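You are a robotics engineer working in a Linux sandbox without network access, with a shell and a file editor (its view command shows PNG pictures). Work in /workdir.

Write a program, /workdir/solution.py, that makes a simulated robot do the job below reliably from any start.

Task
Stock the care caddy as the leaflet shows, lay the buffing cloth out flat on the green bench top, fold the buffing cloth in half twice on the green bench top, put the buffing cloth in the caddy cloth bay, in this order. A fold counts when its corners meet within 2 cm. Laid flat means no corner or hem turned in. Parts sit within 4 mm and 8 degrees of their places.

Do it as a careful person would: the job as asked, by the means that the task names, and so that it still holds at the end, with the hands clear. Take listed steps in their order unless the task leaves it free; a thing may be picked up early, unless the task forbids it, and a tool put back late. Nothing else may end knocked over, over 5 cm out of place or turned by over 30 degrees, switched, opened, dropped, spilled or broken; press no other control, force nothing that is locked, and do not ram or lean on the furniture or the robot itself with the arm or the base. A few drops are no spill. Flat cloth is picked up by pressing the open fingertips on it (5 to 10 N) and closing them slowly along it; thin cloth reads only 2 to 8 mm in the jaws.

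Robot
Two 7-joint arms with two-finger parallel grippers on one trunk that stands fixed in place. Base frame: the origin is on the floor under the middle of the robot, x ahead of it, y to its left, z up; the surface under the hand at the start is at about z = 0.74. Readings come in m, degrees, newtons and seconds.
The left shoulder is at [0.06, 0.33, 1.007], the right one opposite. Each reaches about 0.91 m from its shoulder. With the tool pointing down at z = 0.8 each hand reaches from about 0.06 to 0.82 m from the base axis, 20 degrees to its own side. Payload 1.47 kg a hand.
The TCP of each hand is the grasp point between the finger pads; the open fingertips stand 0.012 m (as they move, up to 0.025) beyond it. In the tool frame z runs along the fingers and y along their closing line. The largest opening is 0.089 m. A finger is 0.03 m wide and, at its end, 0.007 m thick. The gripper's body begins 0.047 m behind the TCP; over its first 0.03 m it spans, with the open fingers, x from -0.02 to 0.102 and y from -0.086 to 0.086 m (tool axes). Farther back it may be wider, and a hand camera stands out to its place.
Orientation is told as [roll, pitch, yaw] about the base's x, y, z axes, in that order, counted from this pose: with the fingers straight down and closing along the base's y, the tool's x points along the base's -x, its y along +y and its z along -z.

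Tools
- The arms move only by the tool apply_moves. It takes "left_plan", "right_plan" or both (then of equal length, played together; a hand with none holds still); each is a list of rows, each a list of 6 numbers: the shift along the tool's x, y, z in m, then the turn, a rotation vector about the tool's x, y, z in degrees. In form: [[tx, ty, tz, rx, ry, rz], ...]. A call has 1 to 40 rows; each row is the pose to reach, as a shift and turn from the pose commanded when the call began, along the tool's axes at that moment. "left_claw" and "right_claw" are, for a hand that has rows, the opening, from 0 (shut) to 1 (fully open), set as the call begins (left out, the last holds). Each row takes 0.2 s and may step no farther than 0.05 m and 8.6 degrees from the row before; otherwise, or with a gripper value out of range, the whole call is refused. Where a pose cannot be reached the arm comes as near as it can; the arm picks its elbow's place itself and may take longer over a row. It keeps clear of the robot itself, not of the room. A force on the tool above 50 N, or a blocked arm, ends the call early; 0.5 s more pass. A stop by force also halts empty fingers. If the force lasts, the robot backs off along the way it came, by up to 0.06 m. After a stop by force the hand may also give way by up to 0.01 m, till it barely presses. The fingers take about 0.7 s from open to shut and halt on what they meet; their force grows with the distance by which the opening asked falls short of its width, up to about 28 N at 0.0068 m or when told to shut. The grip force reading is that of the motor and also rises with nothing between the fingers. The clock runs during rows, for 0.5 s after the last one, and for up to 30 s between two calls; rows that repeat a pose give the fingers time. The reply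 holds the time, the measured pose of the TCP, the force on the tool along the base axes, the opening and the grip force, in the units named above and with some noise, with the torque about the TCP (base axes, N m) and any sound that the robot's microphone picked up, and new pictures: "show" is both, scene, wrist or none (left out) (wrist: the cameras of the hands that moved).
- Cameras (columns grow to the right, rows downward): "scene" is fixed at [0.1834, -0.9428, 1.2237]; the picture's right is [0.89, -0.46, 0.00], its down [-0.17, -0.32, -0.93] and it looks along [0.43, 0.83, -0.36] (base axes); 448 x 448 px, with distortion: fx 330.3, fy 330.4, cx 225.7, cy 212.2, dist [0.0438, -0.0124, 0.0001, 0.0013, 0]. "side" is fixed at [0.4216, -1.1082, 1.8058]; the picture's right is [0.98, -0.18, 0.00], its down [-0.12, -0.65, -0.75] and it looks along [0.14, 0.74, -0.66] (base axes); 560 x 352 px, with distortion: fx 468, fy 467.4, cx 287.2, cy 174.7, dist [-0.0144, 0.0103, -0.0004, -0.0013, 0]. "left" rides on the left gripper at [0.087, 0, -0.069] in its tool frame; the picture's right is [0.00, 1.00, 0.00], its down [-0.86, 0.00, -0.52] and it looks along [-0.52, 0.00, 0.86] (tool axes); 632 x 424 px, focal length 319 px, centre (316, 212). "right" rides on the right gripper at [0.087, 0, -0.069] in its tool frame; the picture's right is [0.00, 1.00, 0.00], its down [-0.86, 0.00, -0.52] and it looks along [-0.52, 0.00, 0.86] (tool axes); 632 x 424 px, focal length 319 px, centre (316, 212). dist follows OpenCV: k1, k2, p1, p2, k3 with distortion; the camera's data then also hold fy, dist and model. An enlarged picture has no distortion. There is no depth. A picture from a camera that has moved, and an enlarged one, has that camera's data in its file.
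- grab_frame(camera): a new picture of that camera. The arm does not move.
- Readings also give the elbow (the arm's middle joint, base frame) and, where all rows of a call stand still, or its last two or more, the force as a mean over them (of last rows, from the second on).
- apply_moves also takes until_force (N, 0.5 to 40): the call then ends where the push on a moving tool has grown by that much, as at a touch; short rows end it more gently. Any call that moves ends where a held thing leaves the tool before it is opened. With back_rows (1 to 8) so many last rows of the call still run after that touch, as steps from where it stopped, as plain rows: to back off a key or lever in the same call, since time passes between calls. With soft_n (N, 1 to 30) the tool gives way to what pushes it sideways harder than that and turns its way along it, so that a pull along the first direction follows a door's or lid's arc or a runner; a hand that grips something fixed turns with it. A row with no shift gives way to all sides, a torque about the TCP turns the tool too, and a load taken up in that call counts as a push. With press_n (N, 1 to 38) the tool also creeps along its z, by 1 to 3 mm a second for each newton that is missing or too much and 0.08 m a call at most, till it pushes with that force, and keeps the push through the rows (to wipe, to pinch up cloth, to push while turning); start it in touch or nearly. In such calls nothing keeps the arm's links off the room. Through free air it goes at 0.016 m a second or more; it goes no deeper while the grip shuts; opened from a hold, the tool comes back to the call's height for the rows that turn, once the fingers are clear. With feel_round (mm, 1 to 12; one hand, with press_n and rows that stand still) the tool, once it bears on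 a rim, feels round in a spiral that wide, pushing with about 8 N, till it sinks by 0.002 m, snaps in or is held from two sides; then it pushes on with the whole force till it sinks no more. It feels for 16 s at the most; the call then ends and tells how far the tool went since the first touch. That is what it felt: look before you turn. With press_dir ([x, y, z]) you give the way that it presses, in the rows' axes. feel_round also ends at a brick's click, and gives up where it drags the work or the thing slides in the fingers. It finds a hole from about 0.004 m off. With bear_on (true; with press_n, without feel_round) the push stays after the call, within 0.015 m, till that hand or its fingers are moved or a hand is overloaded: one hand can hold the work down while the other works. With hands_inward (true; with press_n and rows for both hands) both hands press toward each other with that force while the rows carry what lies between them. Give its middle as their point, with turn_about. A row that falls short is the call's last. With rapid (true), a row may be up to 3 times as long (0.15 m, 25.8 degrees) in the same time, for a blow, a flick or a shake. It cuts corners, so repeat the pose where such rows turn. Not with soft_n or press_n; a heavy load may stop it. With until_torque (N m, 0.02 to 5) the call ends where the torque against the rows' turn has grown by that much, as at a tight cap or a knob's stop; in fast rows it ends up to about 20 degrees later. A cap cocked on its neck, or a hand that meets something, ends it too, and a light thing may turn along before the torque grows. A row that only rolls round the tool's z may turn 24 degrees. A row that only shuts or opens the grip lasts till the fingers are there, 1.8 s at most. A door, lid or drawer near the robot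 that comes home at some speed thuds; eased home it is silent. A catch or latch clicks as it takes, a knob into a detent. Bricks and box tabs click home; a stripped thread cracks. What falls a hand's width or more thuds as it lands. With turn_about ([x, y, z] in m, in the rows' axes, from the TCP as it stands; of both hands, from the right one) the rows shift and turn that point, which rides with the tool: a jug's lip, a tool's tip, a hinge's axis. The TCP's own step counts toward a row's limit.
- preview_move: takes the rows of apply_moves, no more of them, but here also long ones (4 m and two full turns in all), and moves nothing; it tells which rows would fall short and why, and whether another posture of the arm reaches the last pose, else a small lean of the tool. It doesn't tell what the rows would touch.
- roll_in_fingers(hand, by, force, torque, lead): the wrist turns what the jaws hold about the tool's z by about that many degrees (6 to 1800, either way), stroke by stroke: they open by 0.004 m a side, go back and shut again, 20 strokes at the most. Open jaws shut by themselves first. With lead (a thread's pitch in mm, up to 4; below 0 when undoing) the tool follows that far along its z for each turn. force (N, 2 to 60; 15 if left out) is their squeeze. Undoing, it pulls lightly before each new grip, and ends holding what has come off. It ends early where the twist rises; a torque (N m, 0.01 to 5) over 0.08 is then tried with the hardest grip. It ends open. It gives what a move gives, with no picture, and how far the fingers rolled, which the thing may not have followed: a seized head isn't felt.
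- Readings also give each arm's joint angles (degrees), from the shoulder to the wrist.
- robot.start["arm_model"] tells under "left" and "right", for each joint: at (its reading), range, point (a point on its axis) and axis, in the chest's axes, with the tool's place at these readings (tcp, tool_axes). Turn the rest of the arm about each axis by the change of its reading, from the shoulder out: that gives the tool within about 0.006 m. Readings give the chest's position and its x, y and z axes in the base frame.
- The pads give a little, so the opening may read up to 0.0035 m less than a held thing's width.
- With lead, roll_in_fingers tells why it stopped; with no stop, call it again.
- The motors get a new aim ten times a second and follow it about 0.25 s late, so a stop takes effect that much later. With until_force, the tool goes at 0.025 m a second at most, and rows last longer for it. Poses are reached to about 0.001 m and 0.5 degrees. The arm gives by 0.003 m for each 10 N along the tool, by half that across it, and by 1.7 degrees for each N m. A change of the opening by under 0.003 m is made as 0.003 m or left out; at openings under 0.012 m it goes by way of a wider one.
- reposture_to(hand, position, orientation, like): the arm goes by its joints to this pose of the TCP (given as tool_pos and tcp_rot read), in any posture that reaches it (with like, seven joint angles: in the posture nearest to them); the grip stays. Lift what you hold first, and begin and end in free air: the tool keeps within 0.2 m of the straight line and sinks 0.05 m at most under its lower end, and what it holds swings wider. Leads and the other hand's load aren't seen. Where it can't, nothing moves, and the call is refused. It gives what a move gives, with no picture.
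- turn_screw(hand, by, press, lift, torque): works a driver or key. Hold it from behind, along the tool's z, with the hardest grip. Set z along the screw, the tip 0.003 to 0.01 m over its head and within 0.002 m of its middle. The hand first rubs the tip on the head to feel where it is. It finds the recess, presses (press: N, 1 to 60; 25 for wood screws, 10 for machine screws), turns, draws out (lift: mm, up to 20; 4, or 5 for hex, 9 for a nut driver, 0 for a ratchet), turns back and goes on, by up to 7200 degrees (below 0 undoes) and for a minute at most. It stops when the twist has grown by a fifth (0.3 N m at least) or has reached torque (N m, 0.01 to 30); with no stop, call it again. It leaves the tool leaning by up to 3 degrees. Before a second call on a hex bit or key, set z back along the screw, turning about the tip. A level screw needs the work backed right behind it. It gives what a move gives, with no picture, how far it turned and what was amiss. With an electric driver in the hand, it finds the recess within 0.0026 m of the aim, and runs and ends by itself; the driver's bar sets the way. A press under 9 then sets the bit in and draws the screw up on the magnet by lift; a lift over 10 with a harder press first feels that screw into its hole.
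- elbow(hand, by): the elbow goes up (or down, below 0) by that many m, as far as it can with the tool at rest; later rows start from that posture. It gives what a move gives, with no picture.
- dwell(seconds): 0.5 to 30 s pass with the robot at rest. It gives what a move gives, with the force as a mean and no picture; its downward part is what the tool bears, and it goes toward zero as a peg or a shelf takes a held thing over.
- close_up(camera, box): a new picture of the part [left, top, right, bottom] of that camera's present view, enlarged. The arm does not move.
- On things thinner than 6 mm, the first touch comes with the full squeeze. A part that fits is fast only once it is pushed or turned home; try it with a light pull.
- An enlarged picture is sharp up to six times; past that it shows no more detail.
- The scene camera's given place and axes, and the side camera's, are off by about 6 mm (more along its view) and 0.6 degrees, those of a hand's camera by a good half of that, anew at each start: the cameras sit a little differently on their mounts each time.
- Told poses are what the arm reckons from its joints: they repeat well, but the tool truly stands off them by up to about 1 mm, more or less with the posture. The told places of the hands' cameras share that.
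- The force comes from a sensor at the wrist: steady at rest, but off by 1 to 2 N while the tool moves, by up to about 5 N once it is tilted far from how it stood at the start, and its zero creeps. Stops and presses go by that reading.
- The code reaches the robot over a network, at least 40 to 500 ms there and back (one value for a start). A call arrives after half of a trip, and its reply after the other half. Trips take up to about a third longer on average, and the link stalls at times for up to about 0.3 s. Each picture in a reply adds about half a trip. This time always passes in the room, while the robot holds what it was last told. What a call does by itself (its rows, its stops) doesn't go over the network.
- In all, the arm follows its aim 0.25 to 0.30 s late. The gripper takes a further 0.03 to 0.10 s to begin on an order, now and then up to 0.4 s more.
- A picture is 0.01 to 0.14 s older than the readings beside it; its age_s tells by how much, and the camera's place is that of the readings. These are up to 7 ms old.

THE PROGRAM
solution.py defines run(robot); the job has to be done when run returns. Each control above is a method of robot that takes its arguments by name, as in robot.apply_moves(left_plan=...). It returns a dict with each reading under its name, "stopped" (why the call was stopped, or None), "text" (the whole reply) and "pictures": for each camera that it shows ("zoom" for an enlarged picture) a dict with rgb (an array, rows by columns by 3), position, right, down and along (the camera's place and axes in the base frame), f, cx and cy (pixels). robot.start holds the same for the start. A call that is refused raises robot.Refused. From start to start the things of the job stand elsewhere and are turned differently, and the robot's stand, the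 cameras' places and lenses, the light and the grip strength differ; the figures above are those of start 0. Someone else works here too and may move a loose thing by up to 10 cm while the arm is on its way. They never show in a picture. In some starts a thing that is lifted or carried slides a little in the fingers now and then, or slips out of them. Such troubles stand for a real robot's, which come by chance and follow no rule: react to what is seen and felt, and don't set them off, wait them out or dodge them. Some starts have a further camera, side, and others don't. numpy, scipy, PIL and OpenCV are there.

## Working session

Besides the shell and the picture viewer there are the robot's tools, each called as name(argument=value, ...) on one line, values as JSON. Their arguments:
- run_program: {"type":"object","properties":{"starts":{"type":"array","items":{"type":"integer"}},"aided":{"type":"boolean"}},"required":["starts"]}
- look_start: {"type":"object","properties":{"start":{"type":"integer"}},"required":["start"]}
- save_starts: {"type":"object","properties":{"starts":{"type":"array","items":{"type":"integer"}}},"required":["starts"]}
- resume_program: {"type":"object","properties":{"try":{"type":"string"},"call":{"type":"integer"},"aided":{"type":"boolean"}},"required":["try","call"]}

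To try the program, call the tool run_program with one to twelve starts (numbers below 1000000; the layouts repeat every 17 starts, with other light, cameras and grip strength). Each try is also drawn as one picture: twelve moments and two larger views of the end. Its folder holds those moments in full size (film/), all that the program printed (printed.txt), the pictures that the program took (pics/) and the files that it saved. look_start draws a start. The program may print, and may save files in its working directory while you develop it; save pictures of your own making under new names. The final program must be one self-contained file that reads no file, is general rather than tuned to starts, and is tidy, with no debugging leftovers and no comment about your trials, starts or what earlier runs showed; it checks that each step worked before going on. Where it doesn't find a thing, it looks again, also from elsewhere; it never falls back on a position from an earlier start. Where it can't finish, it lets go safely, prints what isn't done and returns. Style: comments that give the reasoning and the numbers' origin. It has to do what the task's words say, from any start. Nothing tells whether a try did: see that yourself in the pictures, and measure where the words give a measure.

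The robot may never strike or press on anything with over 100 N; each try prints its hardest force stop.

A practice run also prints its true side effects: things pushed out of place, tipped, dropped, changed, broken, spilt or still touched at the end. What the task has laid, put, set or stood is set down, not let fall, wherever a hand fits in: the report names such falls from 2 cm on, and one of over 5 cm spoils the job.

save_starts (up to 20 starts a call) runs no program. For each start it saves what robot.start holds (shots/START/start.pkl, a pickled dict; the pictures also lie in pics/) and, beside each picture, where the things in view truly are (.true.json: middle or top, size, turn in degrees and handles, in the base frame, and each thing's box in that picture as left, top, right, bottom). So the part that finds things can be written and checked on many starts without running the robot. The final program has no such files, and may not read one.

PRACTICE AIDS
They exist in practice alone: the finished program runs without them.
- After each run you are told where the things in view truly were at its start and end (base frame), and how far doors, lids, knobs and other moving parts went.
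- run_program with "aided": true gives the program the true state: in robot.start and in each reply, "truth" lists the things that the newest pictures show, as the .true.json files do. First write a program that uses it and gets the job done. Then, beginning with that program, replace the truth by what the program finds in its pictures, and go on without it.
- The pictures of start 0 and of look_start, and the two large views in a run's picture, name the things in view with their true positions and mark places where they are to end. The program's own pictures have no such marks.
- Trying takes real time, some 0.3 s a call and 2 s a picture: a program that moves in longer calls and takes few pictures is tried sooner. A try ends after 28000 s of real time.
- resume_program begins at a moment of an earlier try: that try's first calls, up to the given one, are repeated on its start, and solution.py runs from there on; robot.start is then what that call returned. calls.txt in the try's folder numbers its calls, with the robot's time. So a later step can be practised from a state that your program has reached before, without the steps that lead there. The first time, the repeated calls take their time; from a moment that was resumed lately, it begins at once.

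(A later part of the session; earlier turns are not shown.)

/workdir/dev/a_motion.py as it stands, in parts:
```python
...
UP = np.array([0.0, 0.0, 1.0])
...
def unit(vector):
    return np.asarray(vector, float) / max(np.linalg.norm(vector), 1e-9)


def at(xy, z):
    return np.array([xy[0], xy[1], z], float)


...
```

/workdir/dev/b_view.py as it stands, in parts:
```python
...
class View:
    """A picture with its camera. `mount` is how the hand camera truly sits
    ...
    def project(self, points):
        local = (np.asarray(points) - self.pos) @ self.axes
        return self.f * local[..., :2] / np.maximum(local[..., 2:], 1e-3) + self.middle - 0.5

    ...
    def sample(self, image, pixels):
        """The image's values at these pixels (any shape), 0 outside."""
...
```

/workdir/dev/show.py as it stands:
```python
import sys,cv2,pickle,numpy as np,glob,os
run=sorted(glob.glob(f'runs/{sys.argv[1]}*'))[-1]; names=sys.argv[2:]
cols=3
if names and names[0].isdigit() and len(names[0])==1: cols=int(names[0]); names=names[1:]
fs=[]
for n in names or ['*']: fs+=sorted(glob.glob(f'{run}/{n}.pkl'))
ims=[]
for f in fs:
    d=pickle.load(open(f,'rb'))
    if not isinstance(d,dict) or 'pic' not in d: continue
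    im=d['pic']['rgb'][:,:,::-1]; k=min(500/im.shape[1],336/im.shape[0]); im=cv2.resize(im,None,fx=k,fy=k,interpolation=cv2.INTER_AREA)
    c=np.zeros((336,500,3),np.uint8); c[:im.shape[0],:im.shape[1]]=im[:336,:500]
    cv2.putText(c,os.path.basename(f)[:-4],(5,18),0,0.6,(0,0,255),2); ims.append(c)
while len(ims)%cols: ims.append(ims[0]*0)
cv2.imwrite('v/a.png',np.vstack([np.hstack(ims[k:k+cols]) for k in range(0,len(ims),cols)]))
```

View /workdir/start0/pics/000_side.png

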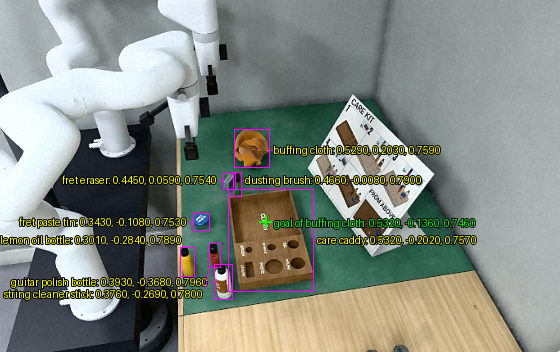

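```bash
cd /workdir && ls shots/0 shots/0/pics runs runs/004_start0 runs/009_start0 runs/010_start0 && cat shots/0/pics/*side.true.json | head -c 5000; cat dev/e4.py dev/t_col.py dev/e3.py
```

```text
runs:
002_start2
003_start2
004_start0
005_start12
006_start14
007_start14
008_start14
009_start0
010_start0

runs/004_start0:
c0.pkl
c1.pkl
c2.pkl
c3.pkl
c4.pkl
c5.pkl
c6.pkl
c7.pkl
calls.txt
f0.1.pkl
f0.25.pkl
f0.5.pkl
f0.75.pkl
f0.pkl
film
film.png
pics
printed.txt
solution.py
z160_130.pkl
z160_230.pkl
z160_30.pkl
z316_130.pkl
z316_230.pkl
z316_30.pkl

runs/009_start0:
calls.txt
film
film.png
guitar_polish_bottle0.pkl
guitar_polish_bottle0z.pkl
guitar_polish_bottle1.pkl
guitar_polish_bottle1z.pkl
pics
printed.txt
solution.py

runs/010_start0:
calls.txt
dusting_brush0.pkl
dusting_brush0z.pkl
film
film.png
fret_eraser0.pkl
fret_eraser0z.pkl
g0.pkl
g1.pkl
g2.pkl
guitar_polish_bottle0.pkl
guitar_polish_bottle0z.pkl
lemon_oil_bottle0.pkl
lemon_oil_bottle0z.pkl
pics
printed.txt
solution.py
string_cleaner_stick0.pkl
string_cleaner_stick0z.pkl

shots/0:
pics
start.pkl

shots/0/pics:
000_left.json
000_left.png
000_left.true.json
000_right.json
000_right.png
000_right.true.json
000_scene.json
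000_scene.png
000_scene.true.json
000_side.json
000_side.png
000_side.true.json
{"time_s": 0.0, "things": [{"name": "guitar polish bottle", "centre": [0.393, -0.368, 0.796], "size": [0.038, 0.038, 0.112], "yaw": -91.0, "tilt": 0, "foot_top_z": [0.74, 0.852], "box": [214, 264, 232, 299]}, {"name": "lemon oil bottle", "centre": [0.301, -0.284, 0.789], "size": [0.03, 0.03, 0.098], "yaw": 161.0, "tilt": 0, "foot_top_z": [0.74, 0.838], "box": [180, 247, 194, 276]}, {"name": "fret paste tin", "centre": [0.343, -0.108, 0.753], "size": [0.048, 0.048, 0.026], "yaw": 46.0, "tilt": 0, "foot_top_z": [0.74, 0.766], "box": [193, 213, 209, 230]}, {"name": "string cleaner stick", "centre": [0.376, -0.269, 0.78], "size": [0.022, 0.022, 0.081], "yaw": 45.0, "tilt": 0, "foot_top_z": [0.74, 0.821], "box": [209, 243, 220, 267]}, {"name": "fret eraser", "centre": [0.445, 0.059, 0.754], "size": [0.05, 0.02, 0.028], "yaw": -123.0, "tilt": 0, "foot_top_z": [0.74, 0.768], "box": [223, 173, 235, 189]}, {"name": "dusting brush", "centre": [0.466, -0.008, 0.79], "size": [0.022, 0.022, 0.1], "yaw": -83.0, "tilt": 0, "foot_top_z": [0.74, 0.84], "box": [233, 172, 241, 196]}, {"name": "buffing cloth", "centre": [0.529, 0.203, 0.759], "corners": [[0.504, 0.115, 0.767], [0.559, 0.11, 0.771], [0.586, 0.296, 0.751], [0.521, 0.337, 0.741]], "top_z": 0.801, "own_corners": [[0.486, 0.209, 0.741], [0.553, 0.142, 0.741], [0.571, 0.149, 0.801], [0.549, 0.329, 0.742]], "lies_open": 0.25, "box": [234, 129, 269, 167]}, {"name": "green bench top", "top": [0.678, 0.035, 0.74], "size": [0.884, 0.799], "yaw": 90.0}, {"name": "caddy cloth bay", "top": [0.532, -0.136, 0.746], "size": [0.188, 0.188], "yaw": 90.0}, {"name": "care caddy", "centre": [0.532, -0.202, 0.757], "size": [0.332, 0.2, 0.034], "yaw": -90.0, "tilt": 0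, "foot_top_z": [0.74, 0.774], "box": [228, 189, 313, 291]}]}def run(robot):
    g=DRig(robot); g.wall_y=0.477
    g.play({'left':[(g.pose('left')[0],attitude(150))],'right':[(g.pose('right')[0],attitude(-120))]})
    for h in HANDS: g.settle_elbow(h)
    g.go('left',[0.45,0.3,1.1])
    for n,t in list(g.truth.items()):
        if 'bottle' in n or 'tin' in n or 'stick' in n or 'eraser' in n or 'brush' in n:
            c=np.array(t['centre']); nm=n.replace(' ','_')
            for k,(yaw,lean,d) in enumerate(((90,45,0.2),)):
                R=attitude(yaw,lean,yaw); al=R@np.array([-0.518,0,0.855])
                al2=turn(R[:,1],np.radians(10))@al
                p=c-al2*d-R@CAMERA_AT; p[2]=max(p[2],0.88)
                try:
                    g.go('right',at(g.pose('right')[0],0.96)); g.go('right',at(p,0.96),R); g.go('right',p,R)
                except Failed as e: print(e); continue
                v=View(g.pic('right',f'{nm}{k}')); u=v.project(c); s=t['size'][2]*0.6+0.015; s=s*319/np.linalg.norm(v.pos-c)
                g.pic('right',f'{nm}{k}z',[int(np.clip(a,0,b)) for a,b in zip((u[0]-s*1.5,u[1]-s,u[0]+s*1.5,u[1]+s),(632,424,632,424))])
    g.go('right',[0.45,-0.15,1.05],attitude(90,55,90))
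    g.go('left',[0.45,0.2,1.0],attitude(180)); g.pic('right','g0')
    g.go('left',[0.45,0.2,1.0],attitude(90)); g.pic('right','g1')
    g.grip('left',0.03); g.pic('right','g2')
import sys,pickle,glob,json
exec(open('dev/a_motion.py').read()+open('dev/b_view.py').read())
np.set_printoptions(precision=2,suppress=True,linewidth=170)
S={}
def add(n,v,P,hsv):
    u=v.project(np.array(P)); 
    if v.inside(u,3).all() and (u[...,1]<255).all(): S.setdefault(n,[]).append(np.median(v.sample(hsv,u.reshape(-1,2).round()),0)/[1,1,mv])
for s in range(17):
    d=pickle.load(open(f'shots/{s}/start.pkl','rb')); T={}
    for f in glob.glob(f'shots/{s}/pics/*.true.json'):
        for t in json.load(open(f))['things']: T[t['name']]=t
    for cam in HANDS:
        v=View(d['pictures'][cam]); hsv=cv2.cvtColor(cv2.GaussianBlur(v.rgb,(0,0),1).astype(np.float32)/255,cv2.COLOR_RGB2HSV)
        g=(hsv[...,0]>120)&(hsv[...,0]<185)&(hsv[...,1]>0.25); mv=np.median(hsv[...,2][g]); S.setdefault('mat',[]).append(np.median(hsv[g],0))
        def side(n,r,z):
            c=np.array(T[n]['centre']); return [at(c,.74+z)+r*unit(at(v.pos-c,0))]
        def top(n,z,r=0): c=np.array(T[n]['centre']); return [at(c,.74+z)+r*heading(a) for a in range(0,360,40)]
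        add('polish white',v,side('guitar polish bottle',.018,.085),hsv); add('cap',v,top('guitar polish bottle',.112),hsv)
        add('oil',v,side('lemon oil bottle',.014,.07),hsv); add('stick',v,side('string cleaner stick',.011,.02),hsv)
        add('tin',v,top('fret paste tin',.026,.019),hsv); add('eraser',v,top('fret eraser',.028,.005),hsv)
        add('handle',v,side('dusting brush',.009,.035),hsv); add('head',v,top('dusting brush',.09,.004),hsv)
        c=np.array(T['care caddy']['centre']); add('caddy',v,[at(c,.774)+[-.03,-.093,0]],hsv); add('bay',v,[at(c,.746)+[.04,.06,0]],hsv)
        add('cloth',v,top('buffing cloth',.035,.015),hsv); add('table',v,[at(c,.74)+[0,-.26,0]],hsv)
for n,a in S.items():
    a=np.array(a); a[:,0]=np.where(a[:,0]>330,a[:,0]-360,a[:,0]); print(f'{n:13}',len(a),*[np.percentile(a[:,k],[0,10,50,90,100]) for k in range(3)])
def run(robot):
    g=DRig(robot); g.wall_y=0.477
    g.go('right',[0.55,-0.2,1.08],attitude(90,45,90))
    g.pic('right','a3'); g.cloth()
    g.go('left',[0.58,0.22,1.2],attitude(180,25,0),hold=3); g.pic('right','a5'); g.cloth()
    g.go('right',[0.45,-0.25,1.08],attitude(90,45,80))
    g.play({'left':[(np.array(q),attitude(180,l,0)) for q,l in (([0.72,0.25,1.10],30),([0.72,0.25,1.06],30),([0.48,0.2,0.82],0),([0.46,0.2,0.772],0))]},step=0.03); g.say('laid','left')
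    g.pic('right','a6')
    g.grip('left',0.04); g.go('left',[0.46,0.2,0.9])
    top(g,'a7')
```

```bash
cd /workdir && python3 -c "
import cv2,numpy as np
rows=[]
for s in (0,3,5,9,12):
    r=[]
    for c in ('left','right','scene'):
        im=cv2.imread(f'shots/{s}/pics/000_{c}.png'); k=280/im.shape[0]; r.append(cv2.resize(im,None,fx=k,fy=k,interpolation=cv2.INTER_AREA))
    rows.append(np.hstack(r))
cv2.imwrite('v/a.png',np.vstack(rows))
import pickle
d=pickle.load(open('shots/0/start.pkl','rb'))
print({k:(v if k!='rgb' else v.shape) for k,v in d['pictures']['scene'].items()})
print({k:(v if k!='rgb' else v.shape) for k,v in d['pictures']['left'].items()})
for s in range(17):
    d=pickle.load(open(f'shots/{s}/start.pkl','rb')); print(s,d['left_tool_pos'],d['left_tcp_rot'],d['right_tool_pos'],d['right_tcp_rot'],list(d['pictures']),d['chest position'])
"
```

```text
{'position': array([ 0.1834, -0.9428,  1.2237]), 'right': array([ 0.8871, -0.4616,  0.    ]), 'down': array([-0.1659, -0.3189, -0.9332]), 'along': array([ 0.4308,  0.8278, -0.3595]), 'f': 330.3, 'cx': 225.7, 'cy': 212.2, 'fy': 330.4, 'dist': array([ 0.0438, -0.0124,  0.0001,  0.0013,  0.    ]), 'model': 'radial', 'age_s': 0.053, 'rgb': (448, 448, 3)}
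{'position': array([0.3371, 0.187 , 1.1224]), 'right': array([-2.8e-03,  1.0e+00,  6.0e-04]), 'down': array([0.857 , 0.0021, 0.5153]), 'along': array([ 0.5153,  0.0018, -0.857 ]), 'f': 318.9, 'cx': 316.0, 'cy': 212.0, 'age_s': 0.025, 'rgb': (424, 632, 3)}
0 [0.4233, 0.1877, 1.0527] [0.0, 0.2, 0.2] [0.3565, -0.1624, 1.0921] [0.0, 0.0, 0.0] ['scene', 'right', 'left', 'side'] [0.0001, 0.0, 1.0069]
1 [0.4941, 0.2415, 1.0068] [0.1, 0.0, 0.1] [0.4234, -0.1866, 1.0203] [0.0, 0.0, 0.1] ['scene', 'right', 'left', 'side'] [0.0, 0.0001, 1.0069]
2 [0.4128, 0.2091, 1.0713] [0.0, 0.0, 0.0] [0.3664, -0.1381, 1.0832] [0.1, 0.0, 0.1] ['scene', 'right', 'left', 'side'] [-0.0001, -0.0001, 1.0069]
3 [0.3777, 0.1003, 1.0819] [0.0, 0.1, -0.2] [0.4285, -0.174, 1.0107] [0.0, 0.0, 0.1] ['scene', 'right', 'left', 'side'] [-0.0, 0.0, 1.007]
4 [0.3762, 0.1079, 1.0634] [0.0, 0.0, 0.0] [0.3992, -0.2336, 1.0561] [0.0, 0.0, 0.0] ['scene', 'right', 'left', 'side'] [-0.0002, 0.0001, 1.007]
5 [0.4644, 0.2644, 0.9888] [0.0, 0.0, 0.1] [0.4485, -0.1146, 1.0578] [0.0, -0.1, 0.1] ['scene', 'right', 'left', 'side'] [0.0001, -0.0, 1.007]
6 [0.4436, 0.1317, 1.0432] [0.0, 0.0, 0.0] [0.5078, -0.2872, 0.9885] [0.1, -0.1, -0.1] ['scene', 'right', 'left', 'side'] [-0.0, -0.0001, 1.007]
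7 [0.3859, 0.2555, 1.0946] [0.1, 0.0, 0.0] [0.454, -0.091, 1.0539] [0.0, -0.1, 0.2] ['scene', 'right', 'left', 'side'] [0.0001, 0.0, 1.007]
8 [0.4335, 0.1615, 1.0427] [0.0, 0.0, 0.0] [0.4365, -0.1549, 1.0545] [-0.1, -0.1, -0.1] ['scene', 'right', 'left', 'side'] [-0.0001, 0.0, 1.0069]
9 [0.4192, 0.1963, 1.0221] [0.0, 0.0, 0.0] [0.4296, -0.172, 1.0478] [0.0, -0.1, 0.0] ['scene', 'right', 'left', 'side'] [0.0, 0.0001, 1.0071]
10 [0.4701, 0.2534, 1.0163] [0.0, 0.0, 0.1] [0.4167, -0.2012, 1.0357] [-0.1, -0.1, 0.0] ['scene', 'right', 'left', 'side'] [0.0, -0.0001, 1.0068]
11 [0.4698, 0.3575, 1.0491] [0.0, 0.0, 0.1] [0.4882, -0.0829, 1.0739] [0.1, -0.1, 0.0] ['scene', 'right', 'left', 'side'] [0.0001, -0.0001, 1.0069]
12 [0.4868, 0.4163, 1.0582] [0.0, 0.0, 0.0] [0.4605, -0.0453, 1.0193] [0.0, 0.0, 0.1] ['scene', 'right', 'left', 'side'] [0.0001, -0.0002, 1.0069]
13 [0.4509, 0.3021, 1.0533] [0.0, 0.0, 0.0] [0.4391, -0.1444, 1.0268] [0.0, 0.1, -0.1] ['scene', 'right', 'left', 'side'] [-0.0, -0.0001, 1.007]
14 [0.4471, 0.1219, 1.0] [-0.1, 0.0, 0.3] [0.4268, -0.1781, 1.0712] [0.0, 0.0, 0.1] ['scene', 'right', 'left', 'side'] [0.0, 0.0001, 1.0069]
15 [0.4311, 0.1684, 1.071] [0.0, 0.0, 0.2] [0.4231, -0.188, 1.0852] [0.0, 0.0, 0.0] ['scene', 'right', 'left', 'side'] [0.0, 0.0, 1.0071]
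16 [0.4428, 0.1354, 1.0405] [0.0, 0.1, 0.2] [0.396, -0.2392, 1.0804] [0.0, 0.0, 0.1] ['scene', 'right', 'left', 'side'] [-0.0002, 0.0001, 1.0069]
```

View /workdir/v/a.png

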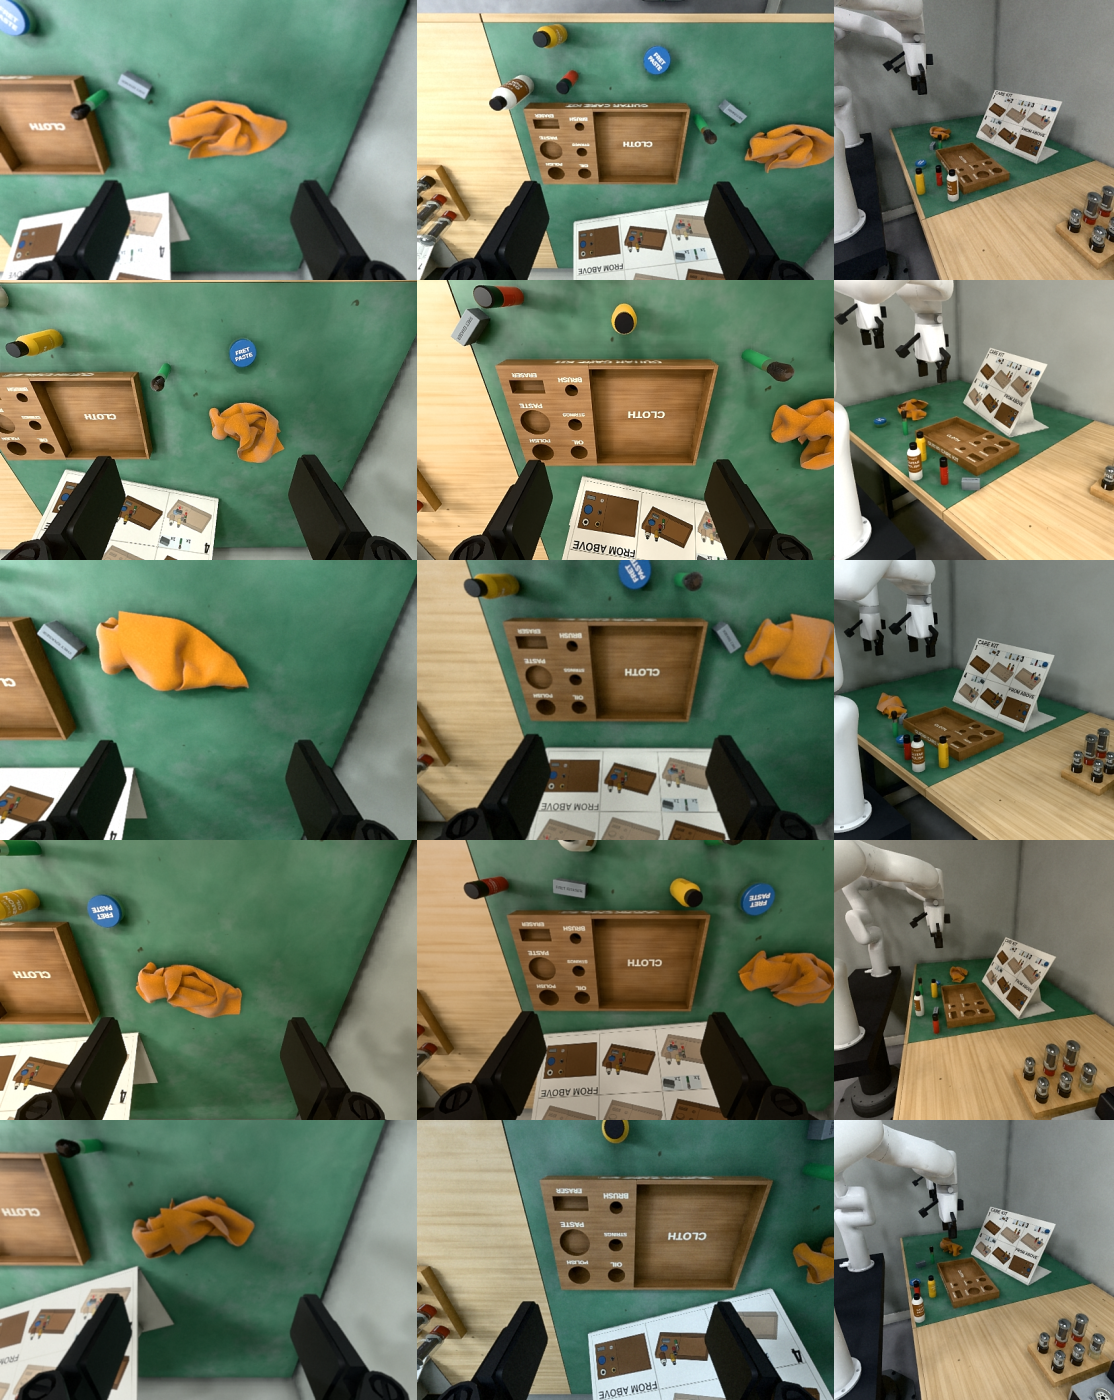

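```bash
cd /workdir && python3 dev/show.py 010 3 '*0z' g1 g2 'fret_eraser0' 'lemon_oil_bottle0' && python3 - <<'E'
import pickle,glob,cv2,numpy as np
for f in sorted(glob.glob('runs/004_start0/[cf]*.pkl')+glob.glob('runs/010_start0/*0.pkl')):
    p=pickle.load(open(f,'rb'))['pic']; hsv=cv2.cvtColor(p['rgb'].astype(np.float32)/255,cv2.COLOR_RGB2HSV)
    g=(hsv[...,0]>120)&(hsv[...,0]<185)&(hsv[...,1]>0.25)&(hsv[...,2]>0.15)
    print(f,g.mean().round(2),np.median(hsv[g],0).round(2),p['rgb'].mean().round())
E
```

```text
runs/004_start0/c0.pkl 0.17 [153.21   0.4    0.49] 124.0
runs/004_start0/c1.pkl 0.19 [153.06   0.39   0.46] 112.0
runs/004_start0/c2.pkl 0.39 [153.16   0.39   0.51] 111.0
runs/004_start0/c3.pkl 0.39 [153.16   0.39   0.47] 103.0
runs/004_start0/c4.pkl 0.25 [153.49   0.37   0.47] 125.0
runs/004_start0/c5.pkl 0.23 [153.21   0.38   0.51] 126.0
runs/004_start0/c6.pkl 0.39 [153.1    0.39   0.51] 111.0
runs/004_start0/c7.pkl 0.39 [153.1    0.39   0.51] 112.0
runs/004_start0/f0.1.pkl 0.44 [153.06   0.41   0.45] 112.0
runs/004_start0/f0.25.pkl 0.43 [153.1    0.41   0.44] 109.0
runs/004_start0/f0.5.pkl 0.43 [153.16   0.41   0.4 ] 99.0
runs/004_start0/f0.75.pkl 0.44 [153.1    0.41   0.47] 113.0
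runs/004_start0/f0.pkl 0.44 [153.06   0.41   0.45] 115.0
runs/010_start0/dusting_brush0.pkl 0.25 [152.22   0.36   0.53] 111.0
runs/010_start0/fret_eraser0.pkl 0.38 [152.4    0.36   0.55] 122.0
runs/010_start0/g0.pkl 0.14 [152.2    0.41   0.42] 137.0
runs/010_start0/guitar_polish_bottle0.pkl 0.16 [152.09   0.37   0.53] 120.0
runs/010_start0/lemon_oil_bottle0.pkl 0.12 [151.36   0.37   0.44] 103.0
runs/010_start0/string_cleaner_stick0.pkl 0.09 [152.     0.33   0.49] 121.0
```

View /workdir/v/a.png

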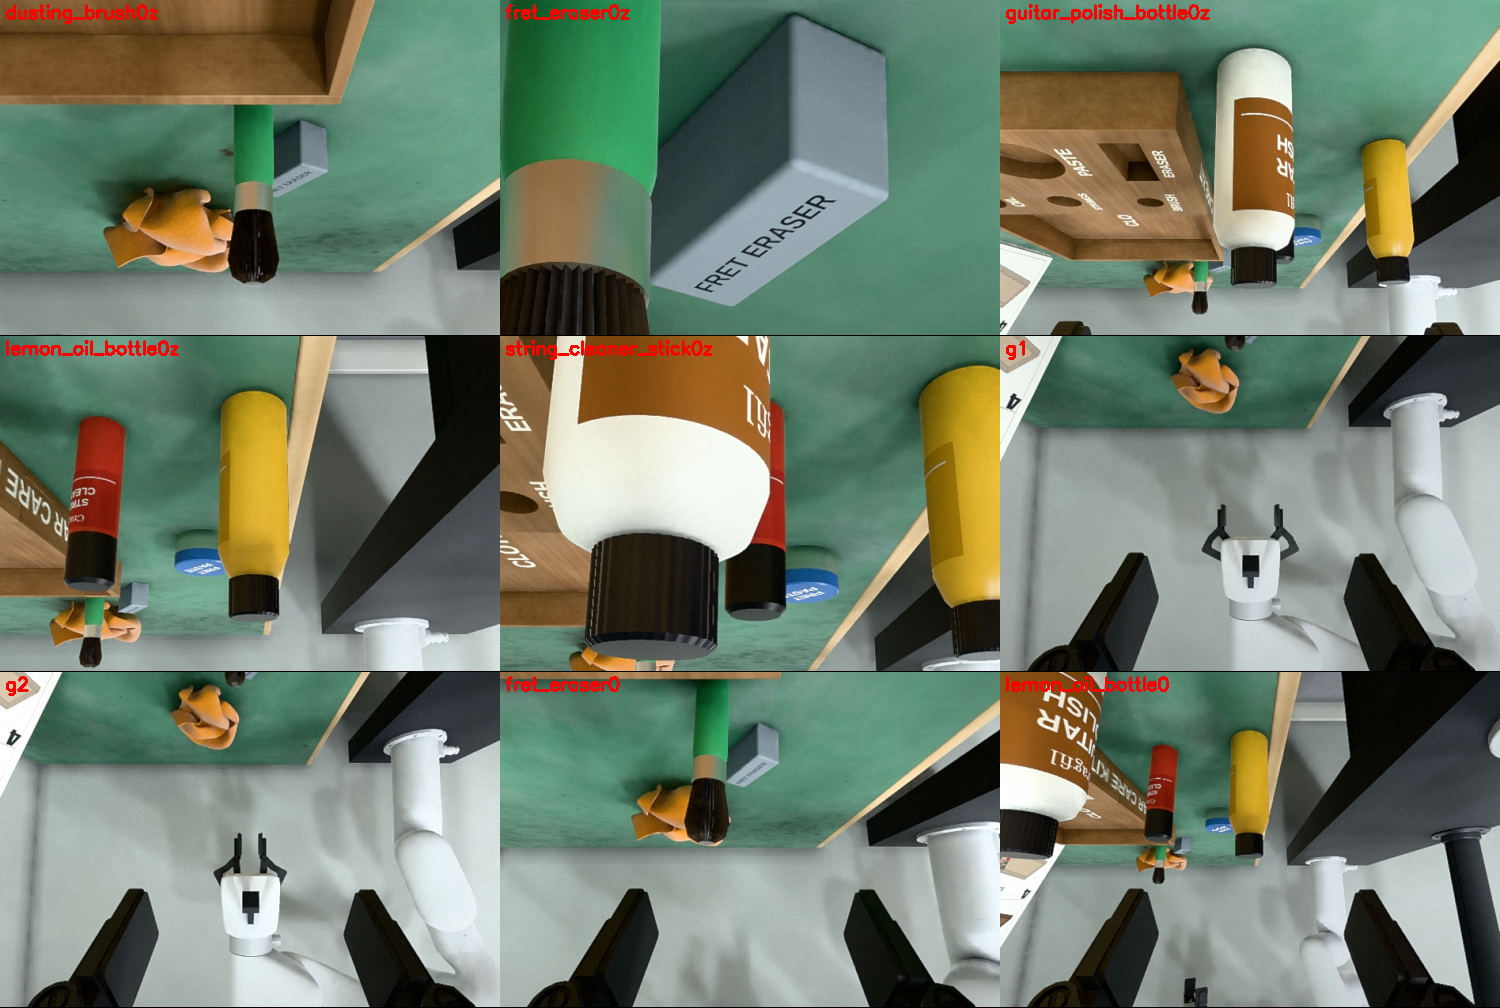

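```bash
cd /workdir && python3 - <<'E'
import json,glob
for s in range(17):
    T={}
    for f in glob.glob(f'shots/{s}/pics/*.true.json'):
        for t in json.load(open(f))['things']: T[t['name']]=t
    if s==0: print(list(T))
    for n in T:
        if 'leaf' in n or 'card' in n or 'sheet' in n: print(s,T[n])
E
cat dev/t_prof.py; ls runs/003_start2 runs/003_start2/pics
```

```text
['guitar polish bottle', 'lemon oil bottle', 'fret paste tin', 'string cleaner stick', 'fret eraser', 'dusting brush', 'buffing cloth', 'green bench top', 'caddy cloth bay', 'care caddy']
5 {'name': 'care kit leaflet', 'centre': [0.835, -0.106, 0.873], 'size': [0.42, 0.193, 0.265], 'yaw': -90.0, 'tilt': 0, 'foot_top_z': [0.74, 1.005], 'box': [0, 314, 223, 424]}
7 {'name': 'care kit leaflet', 'centre': [0.841, -0.05, 0.873], 'size': [0.42, 0.193, 0.265], 'yaw': -89.0, 'tilt': 0, 'foot_top_z': [0.74, 1.005], 'box': [0, 298, 269, 424]}
8 {'name': 'care kit leaflet', 'centre': [0.813, -0.124, 0.873], 'size': [0.42, 0.193, 0.265], 'yaw': -94.0, 'tilt': 0, 'foot_top_z': [0.74, 1.005], 'box': [0, 287, 273, 424]}
9 {'name': 'care kit leaflet', 'centre': [0.805, -0.159, 0.873], 'size': [0.42, 0.193, 0.265], 'yaw': -84.0, 'tilt': 0, 'foot_top_z': [0.74, 1.005], 'box': [0, 291, 239, 424]}
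12 {'name': 'care kit leaflet', 'centre': [0.813, 0.095, 0.873], 'size': [0.42, 0.193, 0.265], 'yaw': -70.0, 'tilt': 0, 'foot_top_z': [0.74, 1.005], 'box': [0, 221, 264, 424]}
15 {'name': 'care kit leaflet', 'centre': [0.746, 0.042, 0.873], 'size': [0.42, 0.193, 0.265], 'yaw': -85.0, 'tilt': 0, 'foot_top_z': [0.74, 1.005], 'box': [52, 238, 391, 424]}
import sys,pickle,glob
exec(open('dev/a_motion.py').read()+open('dev/b_view.py').read())
m=pickle.load(open('v/mount0.pkl','rb')); out=[]
for k in range(3):
    d=pickle.load(open(f'runs/010_start0/g{k}.pkl','rb')); v=View(d['pic'],m); c=np.array(d['read']['left_tool_pos'])
    r,z=np.meshgrid(np.arange(-.125,.125,.0005),np.arange(.3,-.04,-.0005))
    im=v.sample(v.rgb,v.project(c+r[...,None]*np.array([1,0,0])+z[...,None]*UP))[:,:,::-1].copy()
    for i in range(0,680,40): cv2.line(im,(0,i),(14,i),(0,0,255)); cv2.putText(im,'%d'%round(300-i*.5),(14,i+4),0,0.4,(0,0,255))
    for i in range(10,500,40): cv2.line(im,(i,660),(i,680),(0,0,255)); cv2.putText(im,'%d'%round(i*.5-125),(i-10,655),0,0.4,(0,0,255))
    out.append(im)
cv2.imwrite('v/b.png',np.hstack(out))
runs/003_start2:
calls.txt
film
film.png
pics
printed.txt
solution.py

runs/003_start2/pics:
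000_left.json
000_left.png
000_right.json
000_right.png
000_scene.json
000_scene.png
000_side.json
000_side.png
001_right.json
001_right.png
002_right.json
002_right.png
003_zoom.json
003_zoom.png
004_zoom.json
004_zoom.png
005_zoom.json
005_zoom.png
006_zoom.json
006_zoom.png
007_zoom.json
007_zoom.png
008_zoom.json
008_zoom.png
009_zoom.json
009_zoom.png
010_zoom.json
010_zoom.png
011_zoom.json
011_zoom.png
```

```bash
cd /workdir && cat > dev/t_prof2.py <<'E'
import sys,pickle,glob
exec(open('dev/a_motion.py').read()+open('dev/b_view.py').read())
m=pickle.load(open('v/mount0.pkl','rb')); out=[]
for n,t in (('lemon_oil_bottle0z','lemon oil bottle'),('guitar_polish_bottle0z','guitar polish bottle'),('dusting_brush0z','dusting brush'),('lemon_oil_bottle0z','string cleaner stick'),('lemon_oil_bottle0z','fret paste tin')):
    d=pickle.load(open(f'runs/010_start0/{n}.pkl','rb')); v=View(d['pic'],m); c=at(d['truth'][t]['centre'],.74)
    s=unit(np.cross(UP,v.pos-c))
    r,z=np.meshgrid(np.arange(-.03,.03,.0002),np.arange(.125,-.012,-.0002))
    im=v.sample(v.rgb,v.project(c+r[...,None]*s+z[...,None]*UP))[:,:,::-1].copy()
    for i in range(25,685,50): cv2.line(im,(0,i),(14,i),(0,0,255)); cv2.putText(im,'%d'%round(125-i*.2),(14,i+4),0,0.4,(0,0,255))
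    for i in range(0,300,50): cv2.line(im,(i,665),(i,685),(0,0,255))
    out.append(im)
cv2.imwrite('v/b.png',np.hstack(out))
E
python3 dev/t_prof2.py; cp v/b.png v/c.png; python3 dev/t_prof.py
```

```text
(no output)
```

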